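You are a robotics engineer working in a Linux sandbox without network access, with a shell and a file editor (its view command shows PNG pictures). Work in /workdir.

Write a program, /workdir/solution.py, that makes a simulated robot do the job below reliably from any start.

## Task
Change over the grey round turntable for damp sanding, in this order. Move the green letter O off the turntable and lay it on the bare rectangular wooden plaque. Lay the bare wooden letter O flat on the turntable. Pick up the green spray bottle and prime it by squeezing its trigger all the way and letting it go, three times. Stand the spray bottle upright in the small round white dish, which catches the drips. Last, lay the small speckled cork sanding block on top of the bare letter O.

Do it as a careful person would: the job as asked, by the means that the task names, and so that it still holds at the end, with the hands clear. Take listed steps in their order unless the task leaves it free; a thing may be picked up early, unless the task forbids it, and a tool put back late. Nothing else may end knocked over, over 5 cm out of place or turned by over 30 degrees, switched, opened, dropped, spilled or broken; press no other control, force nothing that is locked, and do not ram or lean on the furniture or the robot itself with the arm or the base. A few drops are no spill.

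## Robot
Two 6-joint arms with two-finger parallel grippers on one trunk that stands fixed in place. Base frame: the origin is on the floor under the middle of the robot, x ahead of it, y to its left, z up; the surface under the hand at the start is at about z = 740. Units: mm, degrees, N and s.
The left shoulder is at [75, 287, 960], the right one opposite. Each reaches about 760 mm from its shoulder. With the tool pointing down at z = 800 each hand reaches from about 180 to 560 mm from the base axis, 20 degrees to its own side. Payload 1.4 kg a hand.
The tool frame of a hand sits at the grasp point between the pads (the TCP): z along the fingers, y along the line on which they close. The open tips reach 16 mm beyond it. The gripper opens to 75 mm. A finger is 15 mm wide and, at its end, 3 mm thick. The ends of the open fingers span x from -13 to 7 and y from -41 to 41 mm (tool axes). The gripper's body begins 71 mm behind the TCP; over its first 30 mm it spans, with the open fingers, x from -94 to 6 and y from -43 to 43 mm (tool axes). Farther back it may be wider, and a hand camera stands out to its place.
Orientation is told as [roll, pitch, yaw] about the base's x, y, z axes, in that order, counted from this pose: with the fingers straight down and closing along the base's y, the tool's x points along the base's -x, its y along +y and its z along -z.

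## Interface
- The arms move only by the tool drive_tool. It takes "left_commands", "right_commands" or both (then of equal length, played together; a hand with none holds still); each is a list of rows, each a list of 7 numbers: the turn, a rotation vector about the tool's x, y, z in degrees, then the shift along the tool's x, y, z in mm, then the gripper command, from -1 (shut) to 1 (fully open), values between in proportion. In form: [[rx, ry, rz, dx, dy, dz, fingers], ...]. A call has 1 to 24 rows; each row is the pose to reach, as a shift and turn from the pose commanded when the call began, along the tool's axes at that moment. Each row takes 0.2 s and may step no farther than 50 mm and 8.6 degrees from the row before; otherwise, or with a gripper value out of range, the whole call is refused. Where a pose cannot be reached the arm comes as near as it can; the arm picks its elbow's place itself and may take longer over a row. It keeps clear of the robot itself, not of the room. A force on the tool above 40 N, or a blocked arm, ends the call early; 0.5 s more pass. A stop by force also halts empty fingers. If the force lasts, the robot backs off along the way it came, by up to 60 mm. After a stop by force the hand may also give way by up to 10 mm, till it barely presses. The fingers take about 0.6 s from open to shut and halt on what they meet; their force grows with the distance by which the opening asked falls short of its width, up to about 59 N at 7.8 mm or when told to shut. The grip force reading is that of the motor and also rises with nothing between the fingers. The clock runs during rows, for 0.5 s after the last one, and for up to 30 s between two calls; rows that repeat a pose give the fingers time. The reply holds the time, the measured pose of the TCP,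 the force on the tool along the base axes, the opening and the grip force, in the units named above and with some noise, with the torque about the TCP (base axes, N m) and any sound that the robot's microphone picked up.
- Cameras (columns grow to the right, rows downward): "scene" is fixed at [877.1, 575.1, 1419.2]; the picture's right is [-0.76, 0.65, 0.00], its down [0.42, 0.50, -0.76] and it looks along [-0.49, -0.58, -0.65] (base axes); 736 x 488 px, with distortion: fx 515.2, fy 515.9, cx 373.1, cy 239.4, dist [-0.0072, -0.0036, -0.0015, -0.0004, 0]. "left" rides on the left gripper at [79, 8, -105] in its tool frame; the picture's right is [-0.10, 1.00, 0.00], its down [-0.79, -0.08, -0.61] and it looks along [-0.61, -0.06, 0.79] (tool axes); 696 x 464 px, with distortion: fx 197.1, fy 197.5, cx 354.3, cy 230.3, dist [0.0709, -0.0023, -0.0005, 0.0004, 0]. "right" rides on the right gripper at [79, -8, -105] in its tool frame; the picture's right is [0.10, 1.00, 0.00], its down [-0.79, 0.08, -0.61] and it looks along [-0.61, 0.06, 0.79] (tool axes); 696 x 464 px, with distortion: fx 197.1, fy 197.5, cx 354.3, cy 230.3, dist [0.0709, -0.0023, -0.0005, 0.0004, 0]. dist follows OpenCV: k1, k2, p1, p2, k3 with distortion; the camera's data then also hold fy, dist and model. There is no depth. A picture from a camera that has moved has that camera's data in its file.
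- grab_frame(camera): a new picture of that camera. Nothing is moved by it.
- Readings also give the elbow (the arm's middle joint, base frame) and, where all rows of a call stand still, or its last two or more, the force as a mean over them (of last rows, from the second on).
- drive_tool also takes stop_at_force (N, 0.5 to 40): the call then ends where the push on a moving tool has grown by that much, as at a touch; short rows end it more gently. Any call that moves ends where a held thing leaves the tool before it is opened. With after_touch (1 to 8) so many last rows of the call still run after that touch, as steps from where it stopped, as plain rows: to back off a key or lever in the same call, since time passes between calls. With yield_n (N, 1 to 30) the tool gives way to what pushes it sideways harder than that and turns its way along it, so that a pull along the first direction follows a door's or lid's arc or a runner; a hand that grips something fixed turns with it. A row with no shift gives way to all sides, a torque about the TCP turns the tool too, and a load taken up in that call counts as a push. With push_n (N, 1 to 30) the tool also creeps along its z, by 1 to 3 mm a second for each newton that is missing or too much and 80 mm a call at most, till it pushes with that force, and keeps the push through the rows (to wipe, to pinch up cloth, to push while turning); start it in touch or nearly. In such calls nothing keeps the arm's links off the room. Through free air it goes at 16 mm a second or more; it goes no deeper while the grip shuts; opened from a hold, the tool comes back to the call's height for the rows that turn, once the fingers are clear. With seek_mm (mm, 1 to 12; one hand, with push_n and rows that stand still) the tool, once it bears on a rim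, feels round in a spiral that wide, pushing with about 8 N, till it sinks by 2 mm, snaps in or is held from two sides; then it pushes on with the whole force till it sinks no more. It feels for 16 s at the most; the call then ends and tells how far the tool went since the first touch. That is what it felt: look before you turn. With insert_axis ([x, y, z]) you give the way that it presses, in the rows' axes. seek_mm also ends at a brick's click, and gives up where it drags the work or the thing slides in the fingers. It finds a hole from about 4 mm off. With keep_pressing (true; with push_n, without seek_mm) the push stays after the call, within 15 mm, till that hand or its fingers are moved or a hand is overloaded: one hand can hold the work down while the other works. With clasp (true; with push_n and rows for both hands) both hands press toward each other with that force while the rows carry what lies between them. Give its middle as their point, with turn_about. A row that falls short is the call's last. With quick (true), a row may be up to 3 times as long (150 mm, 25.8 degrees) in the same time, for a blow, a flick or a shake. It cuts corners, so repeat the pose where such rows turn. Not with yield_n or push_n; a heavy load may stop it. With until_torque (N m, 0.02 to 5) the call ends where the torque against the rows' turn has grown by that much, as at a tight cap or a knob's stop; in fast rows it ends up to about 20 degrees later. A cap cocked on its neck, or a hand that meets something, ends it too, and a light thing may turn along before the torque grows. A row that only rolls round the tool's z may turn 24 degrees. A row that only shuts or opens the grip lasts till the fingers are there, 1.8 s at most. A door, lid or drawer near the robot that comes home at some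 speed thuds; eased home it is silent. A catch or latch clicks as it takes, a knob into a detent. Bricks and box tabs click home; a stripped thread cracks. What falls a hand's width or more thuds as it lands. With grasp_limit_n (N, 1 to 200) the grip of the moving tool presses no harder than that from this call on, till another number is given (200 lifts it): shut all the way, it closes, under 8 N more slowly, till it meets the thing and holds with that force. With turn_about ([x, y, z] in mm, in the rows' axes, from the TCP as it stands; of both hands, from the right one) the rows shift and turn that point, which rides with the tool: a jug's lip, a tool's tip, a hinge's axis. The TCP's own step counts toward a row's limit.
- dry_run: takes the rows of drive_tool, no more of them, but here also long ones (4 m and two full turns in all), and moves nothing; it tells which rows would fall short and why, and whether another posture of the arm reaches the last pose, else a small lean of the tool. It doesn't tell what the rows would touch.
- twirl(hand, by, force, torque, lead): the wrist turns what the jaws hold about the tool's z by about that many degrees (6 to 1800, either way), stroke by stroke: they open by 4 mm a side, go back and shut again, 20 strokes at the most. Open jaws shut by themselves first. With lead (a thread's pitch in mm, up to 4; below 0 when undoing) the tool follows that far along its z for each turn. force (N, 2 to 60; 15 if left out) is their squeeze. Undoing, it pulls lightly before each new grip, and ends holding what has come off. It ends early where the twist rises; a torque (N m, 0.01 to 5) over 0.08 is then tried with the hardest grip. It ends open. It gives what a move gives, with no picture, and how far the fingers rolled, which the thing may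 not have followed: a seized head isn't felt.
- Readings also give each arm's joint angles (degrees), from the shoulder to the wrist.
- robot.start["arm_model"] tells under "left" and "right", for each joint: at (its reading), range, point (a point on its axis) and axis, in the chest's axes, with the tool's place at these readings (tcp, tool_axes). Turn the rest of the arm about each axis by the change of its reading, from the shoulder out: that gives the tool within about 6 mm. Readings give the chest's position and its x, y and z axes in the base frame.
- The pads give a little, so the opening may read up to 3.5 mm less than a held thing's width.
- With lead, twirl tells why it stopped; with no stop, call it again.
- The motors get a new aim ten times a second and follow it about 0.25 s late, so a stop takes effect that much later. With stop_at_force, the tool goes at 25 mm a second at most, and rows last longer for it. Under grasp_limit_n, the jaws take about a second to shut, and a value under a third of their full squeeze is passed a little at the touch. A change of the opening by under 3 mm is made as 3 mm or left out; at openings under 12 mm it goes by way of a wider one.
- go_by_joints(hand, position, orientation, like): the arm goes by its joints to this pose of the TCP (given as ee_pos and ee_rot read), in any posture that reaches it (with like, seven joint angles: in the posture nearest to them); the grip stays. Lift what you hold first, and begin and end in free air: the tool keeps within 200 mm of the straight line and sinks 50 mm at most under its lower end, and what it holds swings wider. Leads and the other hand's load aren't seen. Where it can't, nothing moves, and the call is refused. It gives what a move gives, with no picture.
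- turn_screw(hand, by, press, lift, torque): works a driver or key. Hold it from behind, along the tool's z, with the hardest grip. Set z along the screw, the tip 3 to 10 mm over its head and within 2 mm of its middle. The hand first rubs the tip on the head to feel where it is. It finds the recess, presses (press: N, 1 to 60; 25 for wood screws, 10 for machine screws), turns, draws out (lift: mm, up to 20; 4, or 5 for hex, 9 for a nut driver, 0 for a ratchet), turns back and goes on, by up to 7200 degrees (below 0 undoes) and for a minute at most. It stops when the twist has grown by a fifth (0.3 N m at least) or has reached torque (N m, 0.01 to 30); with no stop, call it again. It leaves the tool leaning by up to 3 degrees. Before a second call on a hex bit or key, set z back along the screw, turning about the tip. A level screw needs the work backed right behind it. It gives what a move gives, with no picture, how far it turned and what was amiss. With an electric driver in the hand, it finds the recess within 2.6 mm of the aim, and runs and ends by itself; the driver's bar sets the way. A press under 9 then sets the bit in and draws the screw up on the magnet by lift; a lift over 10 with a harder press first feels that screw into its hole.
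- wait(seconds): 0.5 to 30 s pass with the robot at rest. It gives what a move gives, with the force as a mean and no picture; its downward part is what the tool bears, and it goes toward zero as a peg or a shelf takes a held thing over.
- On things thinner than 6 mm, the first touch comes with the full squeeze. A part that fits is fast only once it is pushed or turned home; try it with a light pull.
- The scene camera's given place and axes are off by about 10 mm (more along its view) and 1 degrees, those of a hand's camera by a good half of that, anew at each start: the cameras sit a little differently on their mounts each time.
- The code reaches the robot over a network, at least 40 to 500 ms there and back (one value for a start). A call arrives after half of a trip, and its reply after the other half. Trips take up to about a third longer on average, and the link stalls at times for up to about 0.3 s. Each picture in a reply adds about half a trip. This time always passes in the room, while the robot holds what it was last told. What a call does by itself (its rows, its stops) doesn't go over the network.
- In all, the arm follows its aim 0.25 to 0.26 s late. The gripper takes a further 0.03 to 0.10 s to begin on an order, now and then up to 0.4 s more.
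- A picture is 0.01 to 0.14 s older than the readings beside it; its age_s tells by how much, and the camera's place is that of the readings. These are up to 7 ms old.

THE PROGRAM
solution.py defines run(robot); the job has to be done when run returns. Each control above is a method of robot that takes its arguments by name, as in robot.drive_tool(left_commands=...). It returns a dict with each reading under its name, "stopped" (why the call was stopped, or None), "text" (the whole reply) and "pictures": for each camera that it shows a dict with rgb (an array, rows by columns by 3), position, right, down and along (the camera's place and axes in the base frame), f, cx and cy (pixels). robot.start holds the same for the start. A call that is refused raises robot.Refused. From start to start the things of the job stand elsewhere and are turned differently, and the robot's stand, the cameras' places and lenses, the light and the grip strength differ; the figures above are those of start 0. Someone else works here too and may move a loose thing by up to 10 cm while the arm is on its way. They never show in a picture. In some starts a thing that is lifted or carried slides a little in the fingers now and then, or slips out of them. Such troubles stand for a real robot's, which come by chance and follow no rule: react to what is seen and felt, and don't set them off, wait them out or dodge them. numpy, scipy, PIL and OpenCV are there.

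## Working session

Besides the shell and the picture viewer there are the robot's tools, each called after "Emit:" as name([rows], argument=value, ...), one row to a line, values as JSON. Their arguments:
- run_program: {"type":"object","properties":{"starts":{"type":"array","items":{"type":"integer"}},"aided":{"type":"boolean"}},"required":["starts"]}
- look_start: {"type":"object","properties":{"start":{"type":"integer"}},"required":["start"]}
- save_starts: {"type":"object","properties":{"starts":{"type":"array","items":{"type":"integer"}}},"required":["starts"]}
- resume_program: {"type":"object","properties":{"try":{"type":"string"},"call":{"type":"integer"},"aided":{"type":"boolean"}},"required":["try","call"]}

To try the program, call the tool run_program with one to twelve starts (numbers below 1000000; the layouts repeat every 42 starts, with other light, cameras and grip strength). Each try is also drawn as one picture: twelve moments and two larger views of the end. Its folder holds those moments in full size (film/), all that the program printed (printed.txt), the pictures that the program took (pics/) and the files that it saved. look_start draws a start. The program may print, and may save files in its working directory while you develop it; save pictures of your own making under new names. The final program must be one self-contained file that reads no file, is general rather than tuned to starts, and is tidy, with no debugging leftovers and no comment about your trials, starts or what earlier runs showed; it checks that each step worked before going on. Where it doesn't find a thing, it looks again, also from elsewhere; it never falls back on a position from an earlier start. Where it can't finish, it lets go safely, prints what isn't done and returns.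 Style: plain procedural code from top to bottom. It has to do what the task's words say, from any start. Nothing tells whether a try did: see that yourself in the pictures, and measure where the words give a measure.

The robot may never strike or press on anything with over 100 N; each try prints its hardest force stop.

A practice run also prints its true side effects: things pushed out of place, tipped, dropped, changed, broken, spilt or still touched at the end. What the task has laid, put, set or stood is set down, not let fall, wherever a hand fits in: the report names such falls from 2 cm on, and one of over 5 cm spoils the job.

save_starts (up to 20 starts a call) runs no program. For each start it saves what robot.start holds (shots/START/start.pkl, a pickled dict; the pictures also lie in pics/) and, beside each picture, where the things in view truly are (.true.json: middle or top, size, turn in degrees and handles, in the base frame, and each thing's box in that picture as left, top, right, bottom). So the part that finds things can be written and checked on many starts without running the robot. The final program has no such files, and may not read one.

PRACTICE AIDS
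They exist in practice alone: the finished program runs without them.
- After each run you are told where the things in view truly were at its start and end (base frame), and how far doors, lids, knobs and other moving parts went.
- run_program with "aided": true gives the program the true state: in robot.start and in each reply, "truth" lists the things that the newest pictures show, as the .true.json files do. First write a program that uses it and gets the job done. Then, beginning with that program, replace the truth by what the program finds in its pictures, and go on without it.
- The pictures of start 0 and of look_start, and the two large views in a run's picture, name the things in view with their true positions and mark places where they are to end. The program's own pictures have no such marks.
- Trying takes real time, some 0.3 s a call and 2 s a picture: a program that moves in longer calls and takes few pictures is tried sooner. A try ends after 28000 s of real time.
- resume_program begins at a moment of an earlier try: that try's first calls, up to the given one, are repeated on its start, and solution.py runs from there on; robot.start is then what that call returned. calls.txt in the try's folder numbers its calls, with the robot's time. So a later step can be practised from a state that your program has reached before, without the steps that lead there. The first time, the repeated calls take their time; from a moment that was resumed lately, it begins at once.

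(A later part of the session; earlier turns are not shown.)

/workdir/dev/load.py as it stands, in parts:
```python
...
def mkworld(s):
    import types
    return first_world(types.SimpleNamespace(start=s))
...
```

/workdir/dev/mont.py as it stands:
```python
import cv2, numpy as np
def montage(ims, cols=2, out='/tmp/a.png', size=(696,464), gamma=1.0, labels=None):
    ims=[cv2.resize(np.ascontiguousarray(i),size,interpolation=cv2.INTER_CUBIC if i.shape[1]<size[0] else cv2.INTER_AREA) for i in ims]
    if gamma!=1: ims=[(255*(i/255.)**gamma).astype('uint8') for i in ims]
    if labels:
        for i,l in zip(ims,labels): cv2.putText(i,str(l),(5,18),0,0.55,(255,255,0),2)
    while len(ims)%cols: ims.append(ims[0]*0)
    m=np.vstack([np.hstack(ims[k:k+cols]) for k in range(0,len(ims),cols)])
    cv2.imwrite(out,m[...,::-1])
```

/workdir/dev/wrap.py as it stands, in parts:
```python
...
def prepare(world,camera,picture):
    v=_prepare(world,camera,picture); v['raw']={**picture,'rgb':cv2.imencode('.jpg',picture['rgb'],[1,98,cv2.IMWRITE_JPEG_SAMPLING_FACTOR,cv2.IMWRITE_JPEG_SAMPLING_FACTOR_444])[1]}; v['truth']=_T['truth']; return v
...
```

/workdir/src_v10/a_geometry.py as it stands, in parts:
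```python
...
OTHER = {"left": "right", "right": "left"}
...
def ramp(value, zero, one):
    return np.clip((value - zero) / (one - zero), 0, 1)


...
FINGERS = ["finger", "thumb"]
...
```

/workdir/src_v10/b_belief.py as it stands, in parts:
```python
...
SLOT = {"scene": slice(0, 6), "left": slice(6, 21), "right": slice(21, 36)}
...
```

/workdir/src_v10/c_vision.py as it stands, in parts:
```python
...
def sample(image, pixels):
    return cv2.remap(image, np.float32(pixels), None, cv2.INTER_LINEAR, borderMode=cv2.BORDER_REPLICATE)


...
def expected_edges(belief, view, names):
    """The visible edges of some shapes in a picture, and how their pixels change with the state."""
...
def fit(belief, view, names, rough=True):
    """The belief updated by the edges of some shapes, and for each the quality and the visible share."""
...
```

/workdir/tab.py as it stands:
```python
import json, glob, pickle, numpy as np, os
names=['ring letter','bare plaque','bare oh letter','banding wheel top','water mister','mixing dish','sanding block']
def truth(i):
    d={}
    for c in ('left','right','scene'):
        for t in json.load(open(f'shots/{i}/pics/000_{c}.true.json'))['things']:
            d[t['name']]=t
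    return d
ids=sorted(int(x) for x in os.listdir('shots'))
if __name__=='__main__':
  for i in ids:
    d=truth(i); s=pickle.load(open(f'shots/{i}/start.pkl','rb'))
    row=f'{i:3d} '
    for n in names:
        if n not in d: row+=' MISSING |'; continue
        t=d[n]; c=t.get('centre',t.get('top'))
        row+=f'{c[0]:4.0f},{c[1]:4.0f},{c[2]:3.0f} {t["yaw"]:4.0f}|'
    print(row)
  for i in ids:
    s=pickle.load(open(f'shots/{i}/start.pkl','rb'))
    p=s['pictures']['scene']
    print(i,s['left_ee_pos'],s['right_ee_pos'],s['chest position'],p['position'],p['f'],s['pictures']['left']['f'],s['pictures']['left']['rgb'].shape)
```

View /tmp/a.png

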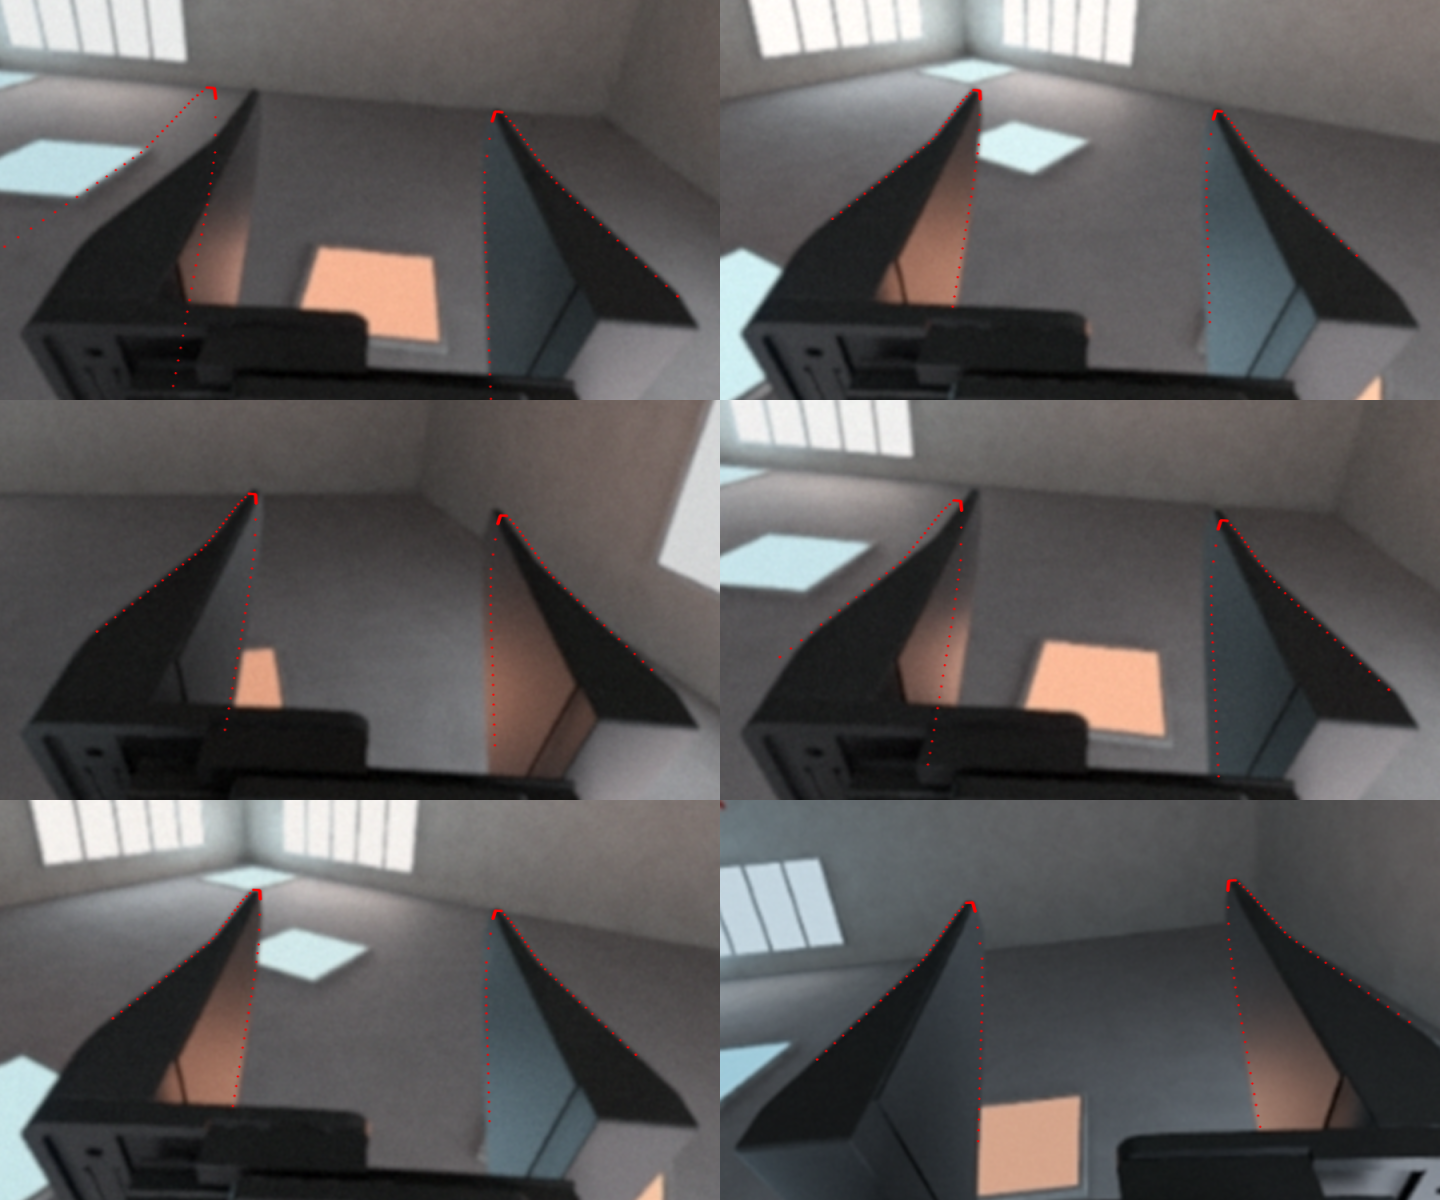

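```bash
cd /workdir; nproc; cat > dev/t60.py <<'E'
import sys; sys.path.insert(0,'dev')
from load import *
import json
def calib_set():
    seen={}; 
    for run in sorted(glob.glob('runs/0[2-6]*_start*')):
        if int(run[5:8])<25: continue
        st=run.split('start')[1]
        if st in seen: continue
        fs=[]
        for f in sorted(glob.glob(run+'/pics/0[0-4]*_[lr]*.json')):
            if 'true' in f or '/000_' in f: continue
            d=json.load(open(f))
            if d['along'][2]>0.2: fs.append(f[:-5]+'.png')
        if fs: seen[st]=fs
    return seen
S=pickle.load(open('shots/4053/start.pkl','rb')); W0=mkworld(S)
def view_of(f):
    w={**W0,'angles':dict(W0['angles'])}
    d=json.load(open(f[:-4]+'.json')); d['rgb']=cv2.imread(f)[...,::-1].copy()
    h='left' if 'left' in f else 'right'
    w['angles'][OTHER[h]]=np.array([-60,0,90,80,80,0.])
    return prepare(w,h,d),d['rgb']
if __name__=='__main__':
    out=[]
    for st,fs in calib_set().items():
        for f in fs:
            v,rgb=view_of(f); b,m=fit(W0['belief'],v,FINGERS)
            q=[m.get(n,(0,0))[0] for n in FINGERS]
            e=expected_edges(b,v,FINGERS); val=v['image'].max(2)
            i=sample(val,(e['pixel']-2.5*e['normal'])[None])[0]; o=sample(val,(e['pixel']+3*e['normal'])[None])[0]
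            out.append((f,v['camera'],q,b['error'][SLOT[v['camera']]][9:],np.percentile(i,[25,50,75]),np.percentile(o,[10,50])))
    pickle.dump(out,open('dev/w/calib0.pkl','wb'))
    Q=np.array([min(o[2]) for o in out]); print(len(out),np.percentile(Q*100,[0,1,2,5,10,25,50,75]))
    print('inside',np.percentile([o[4]*100 for o in out],[0,5,50,95,100],axis=0)); print('outside',np.percentile([o[5]*100 for o in out],[0,5,50,95,100],axis=0))
    for o in out:
        if min(o[2])<0.26: print(o[0],np.array(o[2])*100,o[3],o[4]*100,o[5]*100)
E
time python dev/t60.py
```

```text
2
471 [ 8.6 13.  14.3 23.5 27.2 30.3 34.4 38.6]
inside [[ 6.3  9.8 14. ]
 [ 9.3 12.9 19.5]
 [12.5 16.9 24.7]
 [16.  23.1 31.6]
 [20.5 34.8 42.6]]
outside [[ 8.9 19.4]
 [22.  29.8]
 [29.9 45.8]
 [38.4 62.1]
 [68.3 99.5]]
runs/025_start21/pics/014_right.png [21.1 17.3] [ 1.  -4.1  6.1  0.1  0.2  0.5] [ 7.7 11.7 20. ] [ 8.9 19.4]
runs/025_start21/pics/017_right.png [23.  55.8] [-0.4  0.3 -7.9 -0.  -0.  -0.1] [10.2 13.5 19.4] [26.6 30.8]
runs/025_start25/pics/006_left.png [30.2 21.6] [ 0.4 -5.1  1.2  0.   0.   0.2] [11.5 13.7 25. ] [24.  26.9]
runs/027_start33/pics/007_left.png [13.2 24.9] [-1.7 -2.6  5.2  0.2 -0.   0. ] [14.2 15.7 22.3] [23.7 34.8]
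runs/028_start8/pics/007_left.png [26. 30.] [-2.1  0.4 -0.5 -0.1 -0.1 -0. ] [11.3 12.8 20.4] [25.9 29.4]
runs/029_start42/pics/007_left.png [81.9 10. ] [-3.3  5.4  6.7 -0.1 -0.  -0.2] [18.2 29.8 40. ] [38.2 70.8]
runs/029_start43/pics/007_left.png [14.  23.5] [-0.2 -3.3  7.8  0.1 -0.1 -0.5] [12.7 17.  27.5] [12.3 29.9]
runs/029_start71/pics/046_left.png [14.1 23.3] [-0.4 -3.5  2.9  0.1 -0.2 -0.5] [12.7 19.6 29.2] [12.1 30.1]
runs/033_start446/pics/015_right.png [37.9 21.9] [ 3.6  0.4  2.6 -0.1  0.1 -0.1] [16.3 30.5 40.2] [19.6 36.9]
runs/034_start1009/pics/007_left.png [27.8 25.3] [ 0.1 -5.9  2.5  0.1 -0.   0. ] [12.8 15.1 25.3] [23.1 27.6]
runs/037_start1037/pics/045_left.png [15.1 23.6] [-6.4 -5.9  3.2  0.2 -0.4 -0.5] [10.8 15.1 26.2] [12.2 28.6]
runs/040_start2018/pics/019_right.png [32.8 25.5] [-4.  -0.5 11.3 -0.1 -0.1  0.3] [11.1 17.9 26.2] [23.8 33.9]
runs/040_start2019/pics/014_right.png [77.  10.3] [ 0.3 -0.6 -5.2  0.   0.1 -0.2] [20.5 34.8 40.4] [36.6 58.7]
runs/043_start2024/pics/014_right.png [33.9 13.8] [ 0.5  1.4  2.2 -0.1  0.1  0.2] [12.7 20.5 34. ] [11.3 30.4]
runs/043_start2027/pics/013_right.png [74.2 13.5] [-2.3 -1.3 -0.3  0.  -0.  -0.1] [20.2 34.  39.4] [34.8 57.5]
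runs/043_start2032/pics/007_left.png [12.2 21.3] [-3.7 -4.8  6.5  0.1 -0.3 -0.5] [12.8 16.2 30.2] [14.3 33.6]
runs/050_start138/pics/011_left.png [12.6 23.6] [ 0.2 -2.1  5.3  0.1 -0.  -0.2] [14.6 18.  28.7] [18.3 36. ]
runs/050_start138/pics/026_right.png [33.4 18.4] [ 4.7 -4.8 -2.   0.2  0.1 -0.6] [12.7 28.7 38.8] [22.2 30. ]
runs/050_start63/pics/015_right.png [23.9 29.1] [-2.7 -1.6  2.7  0.  -0.1 -0. ] [16.  19.2 24.2] [27.8 36.8]
runs/050_start63/pics/020_right.png [24.4 57.9] [-2.9 -1.5  2.5  0.  -0.1 -0.2] [15.1 20.  28.3] [32.3 39.3]
runs/050_start96/pics/021_right.png [31.7 15.6] [-2.2 -0.4  6.   0.1 -0.1 -0.4] [11.8 21.  30.9] [17.9 26.3]
runs/052_start2042/pics/016_right.png [36.9 14.7] [ 0.5  1.1  2.7  0.1 -0.  -0.4] [11.4 24.1 36.4] [21.7 31.6]
runs/053_start2055/pics/016_right.png [35.  16.1] [-1.9 -0.9  6.3  0.1 -0.1 -0. ] [16.8 24.8 33.6] [19.4 31. ]
runs/054_start3033/pics/007_left.png [83.7 26. ] [ 8.2  0.5  1.4 -0.2  0.3  0. ] [13.  19.6 27.9] [34.2 56. ]
runs/054_start3035/pics/013_right.png [82.5  8.6] [ 1.4  7.8 -3.9 -0.3  0.1 -0.1] [15.3 28.1 39.6] [32.6 56.8]
runs/055_start3045/pics/007_left.png [29.1 25.1] [ 5.8  4.   0.8 -0.1  0.2 -0.1] [10.4 13.8 21.6] [22.5 30. ]
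runs/056_start3053/pics/046_left.png [14.9 26.9] [-2.4 -5.1  7.4  0.2 -0.2 -0.4] [12.9 16.3 29.9] [14.2 33.2]
runs/057_start3064/pics/007_left.png [21.7 26.9] [-4.7 -2.4  9.3 -0.1 -0.2  0.1] [12.4 15.2 24.3] [23.8 31. ]
runs/058_start3071/pics/007_left.png [82.7 25.6] [-1.6 -8.   3.9  0.2  0.   0.4] [10.5 17.6 23.1] [27.  46.8]
runs/061_start4048/pics/007_left.png [32.8 25.8] [ 0.2 -0.3  6.9  0.   0.1  0.2] [12.9 16.4 24.2] [27.1 33.5]
runs/061_start4053/pics/014_right.png [26.7 17.3] [ 4.2 -0.4 11.8  0.   0.2  0.1] [12.5 25.8 37.2] [23.7 32.4]
runs/061_start4053/pics/019_right.png [24.3 61.3] [ -1.3   1.8 -11.5  -0.   -0.1  -0.2] [14.1 16.9 27.8] [33.  37.6]
runs/061_start4053/pics/024_right.png [18.  26.4] [-1.3  0.2 -6.1  0.  -0.1 -0.2] [10.1 12.3 18.6] [19.9 26.3]
runs/061_start4053/pics/036_right.png [21.8 16.2] [ 0.2 -2.3  2.2  0.1  0.1  0.5] [12.  18.4 30.8] [13.4 27.7]
real	0m50.388s
user	1m35.641s
sys	0m1.872s
```

```bash
cd /workdir; cat > dev/t61.py <<'E'
import sys; sys.path.insert(0,'dev')
from t60 import *
out=pickle.load(open('dev/w/calib0.pkl','rb'))[int(sys.argv[1])::2]
res=[]
for f,h,q,err,_,_ in out:
    v,rgb=view_of(f)
    val=v['image'].max(2); dark=v['colours']['dark']
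    r={'f':f,'A':(q,err)}
    for key,(lo,hi,base) in {'B':(0.32,0.18,0.3),'C':(0.4,0.15,0.0)}.items():
        v2={**v,'colours':{**v['colours'],'dark':np.uint8(dark*(base+(1-base)*ramp(val,lo,hi)))}}
        b,m=fit(W0['belief'],v2,FINGERS)
        r[key]=([m.get(n,(0,0))[0] for n in FINGERS],b['error'][SLOT[h]][9:])
    res.append(r)
pickle.dump(res,open(f'dev/w/calib1_{sys.argv[1]}.pkl','wb'))
E
export OMP_NUM_THREADS=1 OPENBLAS_NUM_THREADS=1; python dev/t61.py 0 & python dev/t61.py 1; wait; python - <<'E'
import pickle,numpy as np
np.set_printoptions(precision=1,suppress=True,linewidth=200)
R=pickle.load(open('dev/w/calib1_0.pkl','rb'))+pickle.load(open('dev/w/calib1_1.pkl','rb'))
for k in 'ABC': print(k,np.percentile([min(r[k][0])*100 for r in R],[0,1,2,5,10,25,50,75]))
for r in sorted(R,key=lambda r:r['f']):
    d=max(np.linalg.norm(r[a][1][:3]-r[b][1][:3]) for a,b in('AB','AC','BC'))
    if d>2.5: print(r['f'][5:],*[f"{k} {np.array(r[k][0])*100} {r[k][1][:3]}" for k in 'ABC'])
E
```

```text
A [ 8.6 13.  14.3 23.5 27.2 30.3 34.4 38.6]
B [ 6.3 29.7 33.4 35.5 37.8 41.7 45.7 49.7]
C [ 4.2 30.4 33.7 36.7 38.7 43.  47.2 51. ]
025_start21/pics/014_right.png A [21.1 17.3] [ 1.  -4.1  6.1] B [26.  36.9] [-0.3  0.  -7.2] C [27.2 38.4] [-0.4 -0.1 -6.9]
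027_start33/pics/007_left.png A [13.2 24.9] [-1.7 -2.6  5.2] B [39.6 42.3] [-1.2 -0.7 -1.5] C [37.6 44. ] [-1.3 -0.8 -1.1]
029_start42/pics/012_left.png A [65.2 65.2] [ 1.3  2.  24.9] B [47.6 45.5] [ 1.3  2.  25. ] C [44.7  5.7] [-3.4  4.5  8.2]
029_start43/pics/007_left.png A [14.  23.5] [-0.2 -3.3  7.8] B [47.3 45.5] [ 1.1  0.4 -4.3] C [47.6 46.1] [ 1.   0.4 -4.5]
029_start71/pics/046_left.png A [14.1 23.3] [-0.4 -3.5  2.9] B [49.8 41.5] [  1.    0.6 -12.4] C [50.5 44.9] [  1.    0.6 -12.4]
033_start446/pics/015_right.png A [37.9 21.9] [3.6 0.4 2.6] B [49.6 48.9] [ 2.1  0.5 -3.8] C [48.9 51.9] [ 2.2  0.5 -3.7]
036_start1022/pics/008_left.png A [86.8 31.2] [-0.8  3.7 17.2] B [68.4 38.8] [-0.3  2.8 19.4] C [63.6 41.2] [-0.3  2.8 19.5]
037_start1037/pics/045_left.png A [15.1 23.6] [-6.4 -5.9  3.2] B [43.7 44. ] [ -5.5  -1.9 -11.9] C [44.1 44.3] [ -5.5  -1.9 -11.8]
040_start2019/pics/014_right.png A [77.  10.3] [ 0.3 -0.6 -5.2] B [62.8 48.8] [ 5.1 -2.4 15.1] C [58. 48.] [ 5.1 -2.4 15. ]
043_start2024/pics/014_right.png A [33.9 13.8] [0.5 1.4 2.2] B [49.5 58.6] [-1.4  2.5 -5.5] C [49.1 60.6] [-1.4  2.5 -5.4]
043_start2026/pics/045_left.png A [83.3 27.9] [ 4.9 -3.   2. ] B [70.6 36.9] [ 5.2 -3.8  4.6] C [67.8 38.1] [ 5.2 -3.8  4.7]
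043_start2026/pics/049_left.png A [82.4 30.5] [ 4.9 -3.   1.9] B [68.2 35.6] [ 5.2 -3.8  4.6] C [66.  36.7] [ 5.2 -3.8  4.8]
043_start2027/pics/013_right.png A [74.2 13.5] [-2.3 -1.3 -0.3] B [62.9  8.3] [-2.1 -1.3  0.3] C [60.9  6.9] [-0.  -1.8  8.4]
043_start2032/pics/007_left.png A [12.2 21.3] [-3.7 -4.8  6.5] B [49.2 44.1] [-2.7 -1.2 -6. ] C [51.  45.5] [-2.7 -1.2 -6. ]
050_start138/pics/011_left.png A [12.6 23.6] [ 0.2 -2.1  5.3] B [44.9 45.7] [ 0.9 -0.1 -1.5] C [45.8 49.2] [ 0.9 -0.1 -1.5]
050_start138/pics/026_right.png A [33.4 18.4] [ 4.7 -4.8 -2. ] B [39.2 51. ] [ 3.  -5.8 -8.4] C [41.2 52.6] [ 3.  -5.8 -8.3]
050_start96/pics/021_right.png A [31.7 15.6] [-2.2 -0.4  6. ] B [40.1 46.8] [-4.2 -1.1 -0.4] C [41.9 46.6] [-4.2 -1.1 -0.3]
052_start2042/pics/016_right.png A [36.9 14.7] [0.5 1.1 2.7] B [54.7 57. ] [-1.3  0.7 -4. ] C [54.1 59.3] [-1.3  0.7 -4. ]
053_start2055/pics/016_right.png A [35.  16.1] [-1.9 -0.9  6.3] B [48.  48.4] [-3.6 -0.9  0.8] C [48.1 49.4] [-3.6 -0.9  0.8]
054_start3035/pics/013_right.png A [82.5  8.6] [ 1.4  7.8 -3.9] B [70.9 43.3] [ 5.5  5.1 14.4] C [67.8 43.1] [ 5.5  5.1 14.4]
056_start3053/pics/046_left.png A [14.9 26.9] [-2.4 -5.1  7.4] B [51.1 44.2] [-1.4 -1.4 -5.4] C [52.1 48.1] [-1.4 -1.4 -5.4]
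058_start3067/pics/007_left.png A [37.5 33.5] [ 0.3 -0.6 11.7] B [40.  34.6] [ 0.5 -1.5 14.6] C [39.9 36.7] [ 0.5 -1.5 14.7]
058_start3067/pics/014_right.png A [26.8 33.6] [ 1.  -3.6  6.6] B [40.7 49.7] [ 0.6 -4.3  9.2] C [41.7 51.1] [ 0.6 -4.3  9.2]
061_start4053/pics/014_right.png A [26.7 17.3] [ 4.2 -0.4 11.8] B [33.3 48.2] [ -1.1   1.6 -11.1] C [33.7 48.5] [ -1.1   1.6 -11.1]
061_start4053/pics/024_right.png A [18.  26.4] [-1.3  0.2 -6.1] B [46.4 40.3] [ -0.7   1.7 -11.4] C [46.3 40.8] [ -0.8   1.7 -11.5]
061_start4053/pics/036_right.png A [21.8 16.2] [ 0.2 -2.3  2.2] B [34.8 49.7] [ -1.2   1.6 -11. ] C [36.3 50. ] [ -1.2   1.6 -11. ]
```

```bash
cd /workdir; ls; ls dev | head -120; cmp solution.py dev/final_v10.py && echo same; wc -l solution.py src/*.py
```

```text
dev
pics
runs
shots
solution.py
src
src_v1
src_v10
src_v2
src_v3
src_v4
src_v5
src_v6
src_v7
src_v8
src_v9
start0
tab.py
b
cam0.py
campose.pkl
ed.py
errdata.pkl
exp_seat.py
explore1.py
explore2.py
explore3.py
explore4.py
final_v10.py
final_v4.py
final_v9.py
fitlog.py
kin0.py
lag.py
lg.sh
load.py
mk.sh
mont.py
mounts.pkl
p1.py
p2.py
p3.py
plan0.py
scenecams.pkl
snap.py
stats.py
t1.py
t10.py
t11.py
t12.py
t13.py
t14.py
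t15.py
t16.py
t17.py
t18.py
t19.py
t2.py
t20.py
t21.py
t22.py
t23.py
t3.py
t30.py
t32.py
t4.py
t40.py
t5.py
t50.py
t51.py
t52.py
t53.py
t6.py
t60.py
t61.py
t7.py
t8.py
t9.py
top.py
vis0.py
w
wrap.py
same
  1951 solution.py
   273 src/a_geometry.py
   136 src/b_belief.py
   427 src/c_vision.py
   329 src/d_plan.py
   414 src/e_motion.py
   372 src/f_job.py
  3902 total
```

```bash
cd /workdir; cat src/a_*.py
```

```text
"""Changes the turntable over for damp sanding.

The shapes of the things are fitted to the edges in the pictures. One Kalman filter holds their
places together with the errors of the cameras and of the arms' readings. Every grasp, set-down and
path is chosen by reach and clearance, and every step is checked by touch and by sight.
Lengths are in mm, angles in degrees, poses are 4 x 4 matrices in the base frame.
"""
from itertools import product

import cv2
import numpy as np
from numpy.linalg import inv, norm
from scipy.spatial.transform import Rotation

TABLE = 740.0
SIDE = {"left": 1.0, "right": -1.0}
OTHER = {"left": "right", "right": "left"}
UP = np.array([0.0, 0.0, 1.0])
DOWN = np.diag([-1.0, 1.0, -1.0])


# ---------------------------------------------------------------- poses

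def pose(position, rotation=np.eye(3)):
    position = np.asarray(position, float)
    T = np.zeros(np.broadcast_shapes(position.shape[:-1], rotation.shape[:-2]) + (4, 4))
    T[..., :3, :3], T[..., :3, 3], T[..., 3, 3] = rotation, position, 1
    return T


def turn(axes, angles):
    return Rotation.from_euler(axes, angles, degrees=True).as_matrix()


def twist(x):
    """The pose of a shift and a rotation vector."""
    return pose(x[..., :3], Rotation.from_rotvec(x[..., 3:], degrees=True).as_matrix())


def untwist(T):
    return np.concatenate([T[..., :3, 3], Rotation.from_matrix(T[..., :3, :3]).as_rotvec(degrees=True)], -1)


def apply(T, points):
    return points @ np.swapaxes(T[..., :3, :3], -1, -2) + T[..., None, :3, 3]


def apart(A, B):
    """Distance and angle between two poses."""
    x = untwist(inv(A) @ B)
    return norm(x[..., :3], axis=-1), norm(x[..., 3:], axis=-1)


def raised(T, height):
    return pose(height * UP) @ T


def pointing(position, heading, tilt, roll=0):
    """A tool pose whose fingers lean from straight down towards a heading."""
    return pose(position, turn("ZY", np.stack(np.broadcast_arrays(heading, -tilt), -1)) @ DOWN @ turn("z", roll))


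def level(T, height):
    """A pose stood upright at a height, with its heading kept."""
    return pose([*T[:2, 3], height], turn("z", np.degrees(np.arctan2(T[1, 0], T[0, 0]))))


def lean_of(T):
    return np.degrees(np.arccos(min(1, T[2, 2])))


def unit(vectors):
    return vectors / norm(vectors, axis=-1, keepdims=True)


def ramp(value, zero, one):
    return np.clip((value - zero) / (one - zero), 0, 1)


# ---------------------------------------------------------------- shapes
# A shape is a list of parts. A part is a stack of rounded rectangles, each given as
# (z, x from, x to, y from, y to, corner radius), with a colour and perhaps a hole through it.

def slab(bottom, top, half_x, half_y, radius):
    return [(z, -half_x, half_x, -half_y, half_y, radius) for z in (bottom, top)]


def turned(profile, x=0):
    return [(z, x - r, x + r, -r, r, r) for z, r in profile]


def skin(rows, step):
    """Rings of points on the side of a stack, with their normals."""
    z = np.linspace(rows[0, 0], rows[-1, 0], max(2, int((rows[-1, 0] - rows[0, 0]) / step) + 1))
    x0, x1, y0, y1, r = (np.interp(z, rows[:, 0], rows[:, k])[:, None] for k in range(1, 6))
    half = (x1 - x0) / 2 - r, (y1 - y0) / 2 - r
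    corners = np.array([(1, 1), (-1, 1), (-1, -1), (1, -1), (1, 1)])
    ring = []
    for k in range(4):
        ring += [(*corners[k], k + t) for t in np.linspace(0, 1, 2 + int(1.57 * r.max() / step))]
        ring += [(*(corners[k] * (1 - t) + corners[k + 1] * t), k + 1)
                 for t in np.linspace(0, 1, 1 + int(2 * half[k % 2].max() / step))[1:-1]]
    u, v, quarter = np.array(ring).T
    cos, sin = np.cos(quarter * np.pi / 2), np.sin(quarter * np.pi / 2)
    x, y = (x0 + x1) / 2 + u * half[0] + r * cos, (y0 + y1) / 2 + v * half[1] + r * sin
    normals = np.stack(np.broadcast_arrays(cos, sin, -np.gradient(x * cos + y * sin, z, axis=0)), -1)
    return np.stack(np.broadcast_arrays(x, y, z[:, None]), -1), unit(normals)


def part(rows, colour=None, hole=None, step=4):
    rows = np.array(rows, float)
    hole = None if hole is None else np.array(hole, float)
    skins = [skin(rows, step)] if colour else []
    if hole is not None:
        points, normals = skin(hole, step)
        skins.append((points, -normals))
    return {"rows": rows, "hole": hole, "colour": colour, "skins": skins,
            "low": rows[:, [1, 3, 0]].min(0), "high": rows[:, [2, 4, 0]].max(0)}


def side_distance(rows, points):
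    x0, x1, y0, y1, r = (np.interp(points[..., 2], rows[:, 0], rows[:, k]) for k in range(1, 6))
    a = np.abs(points[..., 0] - (x0 + x1) / 2) - (x1 - x0) / 2 + r
    b = np.abs(points[..., 1] - (y0 + y1) / 2) - (y1 - y0) / 2 + r
    return corner_distance(a, b) - r


def corner_distance(a, b):
    return np.hypot(np.maximum(a, 0), np.maximum(b, 0)) + np.minimum(np.maximum(a, b), 0)


def part_distance(piece, points):
    """How far points lie outside a part; negative inside it."""
    side = side_distance(piece["rows"], points)
    if piece["hole"] is not None:
        side = np.maximum(side, -side_distance(piece["hole"], points))
    return corner_distance(side, np.maximum(piece["low"][2] - points[..., 2], points[..., 2] - piece["high"][2]))


def distance(solids, points, most=60.0):
    """The distance of points from the nearest of some (shape, pose) pairs, up to a limit."""
    flat = points.reshape(-1, 3)
    x, y, z = np.ascontiguousarray(flat.T)
    nearest = np.full(len(flat), most)
    for shape, T in solids:
        for piece in SHAPES[shape]:
            middle = apply(T, (piece["low"] + piece["high"])[None] / 2)[0]
            half = np.abs(T[:3, :3]) @ (piece["high"] - piece["low"]) / 2 + most
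            near = np.flatnonzero(np.abs(z - middle[2]) < half[2])
            near = near[np.abs(y[near] - middle[1]) < half[1]]
            near = near[np.abs(x[near] - middle[0]) < half[0]]
            local = (flat[near] - T[:3, 3]) @ T[:3, :3]
            nearest[near] = np.minimum(nearest[near], part_distance(piece, local))
    return nearest.reshape(points.shape[:-1])


def hidden(solids, points, eye):
    """Which points cannot be seen from an eye."""
    blocked = np.zeros(len(points), bool)
    for shape, T in solids:
        start = (points - T[:3, 3]) @ T[:3, :3]
        ray = (eye - points) @ T[:3, :3] + 1e-6
        length = norm(ray, axis=1)
        for piece in SHAPES[shape]:
            a, b = (piece["low"] - start) / ray, (piece["high"] - start) / ray
            enter = np.maximum(np.minimum(a, b).max(1), 1.5 / length)
            leave = np.minimum(np.maximum(a, b).min(1), 1)
            k = np.flatnonzero((enter < leave) & ~blocked)
            t = np.linspace(enter[k], leave[k], 16)[1:-1, :, None]
            blocked[k] = part_distance(piece, start[k] + t * ray[k]).min(0) < -0.4
    return blocked


def cloud(shape, step):
    """Points spread over a shape's sides."""
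    points = np.concatenate([skin(piece["rows"], step)[0].reshape(-1, 3) for piece in SHAPES[shape]])
    return points[np.unique(np.round(points / step * 1.5), axis=0, return_index=True)[1]]


def letter(colour):
    return [part(slab(0, 31, 55, 75, 45.5), colour, hole=slab(0, 31, 19, 39.5, 18))]


FINGER = [(z, x, 6, inner, outer, 0.1) for z, x, inner, outer in
          [(-63, -83, 4, 24), (-52, -70, 4, 24), (-43, -60, 3.8, 20), (-28, -44, 2.2, 13.7), (-14, -30, 1.1, 7.8),
           (-2, -20.3, 0.5, 5.6), (8, -10.5, 0.1, 3.9), (14, 2.7, 0.1, 2.1)]]
MIRRORED = [(z, x0, x1, -y1, -y0, r) for z, x0, x1, y0, y1, r in FINGER]
SHAPES = {
    "turntable": [part(turned([(49, 110), (58, 110)]), "bright"), part(turned([(0, 76), (49, 76)]))],
    "green O": letter("mint"),
    "bottle": [
        part([(z, -a, a, -b, b, r) for z, a, b, r in
              [(0, 37, 22, 18), (5, 40.5, 25.5, 22), (74, 40.5, 25.5, 22), (82, 38.5, 24.5, 21), (100, 30, 21, 19),
               (130, 14.5, 13.5, 13.5), (138, 12.7, 12.7, 12.7), (161, 12.7, 12.7, 12.7)]], "green"),
        part(turned([(161, 15.7), (181, 15.7)]), "orange"),
        part(turned([(181, 10), (192, 10)]), "orange"),
        part([(181, 30, 39, -13, 13, 3), (191, 15, 38, -13, 13, 3), (193, -10, 37.5, -13, 13, 3),
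              (203, -45, 35.5, -13, 13, 3), (212, -45, 33, -13, 13, 3), (221, -45, 25, -13, 13, 3),
              (224, -45, -20, -12, 12, 3)], "white"),
        part([(205, -58, -45, -8, 8, 1), (221, -58, -45, -8, 8, 1)], "orange"),
        part([(154, -45, -39, -5, 5, 1), (175, -47.3, -39.5, -5.5, 5.5, 1), (200, -40, -31, -5.5, 5.5, 1)], "orange")],
    "bare O": letter("tan"),
    "dish": [part(turned([(0, 34), (8, 40), (18, 43), (24, 50), (27, 52)]), "white")],
    "plaque": [part(slab(0, 18, 85, 55, 18), "tan")],
    "block": [part([(z, -a, a, -b, b, 0.5) for z, a, b in [(0, 53, 30), (4, 55, 31), (25, 55, 31), (29, 53.5, 30)]],
                   "cork")],
    "finger": [part(FINGER[:3]), part(FINGER[2:], "dark", step=2)],
    "thumb": [part(MIRRORED[:3]), part(MIRRORED[2:], "dark", step=2)],
    "palm": [part([(z, -95, 6, -46, 46, 2) for z in (-102, -63)]), part(turned([(-200, 29), (-102, 29)], -44))],
    "camera": [part([(z, -20, 80, -8, 8, 2) for z in (-135, -119)]),
               part([(-141, 84, 88, -19, 19, 1), (-127, 73, 104, -19, 19, 1), (-110, 89, 93, -19, 19, 1)])],
    "upper arm": [part(turned([(-35, 40), (295, 40)]))],
    "forearm": [part(turned([(-30, 45), (280, 45)]))],
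    "wrist": [part(turned([(-20, 45), (105, 45)]))],
    "motor": [part(turned([(20, 31), (85, 31)]))],
    "shoulder": [part(turned([(-100, 50), (0, 50)]))],
    "stand": [part([(z, -80, 160, -430, 430, 1) for z in (800, 860)]), part(turned([(860, 30), (1500, 30)], -20)),
              part(turned([(0, 70), (800, 70)]))],
}
THINGS = ["turntable", "green O", "bottle", "bare O", "dish", "plaque", "block"]
FINGERS = ["finger", "thumb"]
TOPS = {"turntable": 58, "green O": 31, "bare O": 31, "dish": 10, "plaque": 18, "block": 30}
CARRIERS = {"green O": ["turntable", "plaque"], "bare O": ["turntable"], "bottle": ["dish"],
            "block": ["turntable", "bare O"]}  # what each thing can rest on, besides the table


# ---------------------------------------------------------------- the arms

UPPER_ARM, FOREARM, FOREARM_BEND = 264.0, np.hypot(60, 245), np.arctan2(60, 245)
JOINT_LOW = np.array([-148.0, -88, 16, -88, 2, -118])
JOINT_HIGH = np.array([173.0, 118, 175, 88, 178, 118])


def arm_axes(heading):
    """The level directions along and across an arm that is swung to a heading (radians)."""
    cos, sin = np.cos(heading), np.sin(heading)
    return np.stack([cos, sin, 0 * cos], -1), np.stack([-sin, cos, 0 * cos], -1)


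def forward(hand, angles):
    """The tool pose, and the points of shoulder, elbow, both wrist joints and the end of the wrist's motor."""
    q = np.radians(np.moveaxis(angles, -1, 0))[..., None]
    side = SIDE[hand]
    along, across = arm_axes(-side * q[0, ..., 0])
    pitch = q[1] + q[2] + q[3]
    upper, fore, link, normal = (np.sin(a) * along + np.cos(a) * UP for a in
                                 (q[1], q[1] + q[2] - FOREARM_BEND, pitch, pitch + np.pi / 2))
    shoulder = [60, 300 * side, 960] + 20 * along
    joints = np.cumsum([shoulder, UPPER_ARM * upper, FOREARM * fore, 74 * link, -85 * normal], 0)
    z = np.sin(q[4]) * link - side * np.cos(q[4]) * across
    x = np.cos(q[5]) * normal - side * np.sin(q[5]) * np.cross(z, normal)
    return pose(joints[3] + 166.3 * z + 44 * x, np.stack([x, np.cross(z, x), z], -1)), np.moveaxis(joints, 0, -2)


def backward(hand, T):
    """The joint angles for a tool pose, and how many mm the arm could stretch farther."""
    side = SIDE[hand]
    x, z = T[..., :3, 0], T[..., :3, 2]
    wrist = T[..., :3, 3] - 166.3 * z - 44 * x - [60, 300 * side, 960]
    heading = np.arctan2(wrist[..., 1], wrist[..., 0])
    along, across = arm_axes(heading)
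    pitch = (np.arctan2((z * along).sum(-1), z[..., 2]) + np.pi / 2) % (2 * np.pi) - np.pi / 2
    normal = np.cos(pitch)[..., None] * along - np.sin(pitch)[..., None] * UP
    yaw = np.arccos(np.clip(-side * (z * across).sum(-1), -1, 1))
    roll = np.arctan2(-side * (x * np.cross(z, normal)).sum(-1), (x * normal).sum(-1))
    out = np.hypot(wrist[..., 0], wrist[..., 1]) - 20 - 74 * np.sin(pitch)
    high = wrist[..., 2] - 74 * np.cos(pitch)
    span = np.hypot(out, high)
    bend = np.arccos(np.clip((span ** 2 - UPPER_ARM ** 2 - FOREARM ** 2) / (2 * UPPER_ARM * FOREARM), -1, 1))
    shoulder = np.arctan2(out, high) - np.arctan2(FOREARM * np.sin(bend), UPPER_ARM + FOREARM * np.cos(bend))
    elbow = bend + FOREARM_BEND
    angles = np.stack([-side * heading, shoulder, elbow, pitch - shoulder - elbow, yaw, roll], -1)
    return np.degrees(angles), UPPER_ARM + FOREARM - span
```

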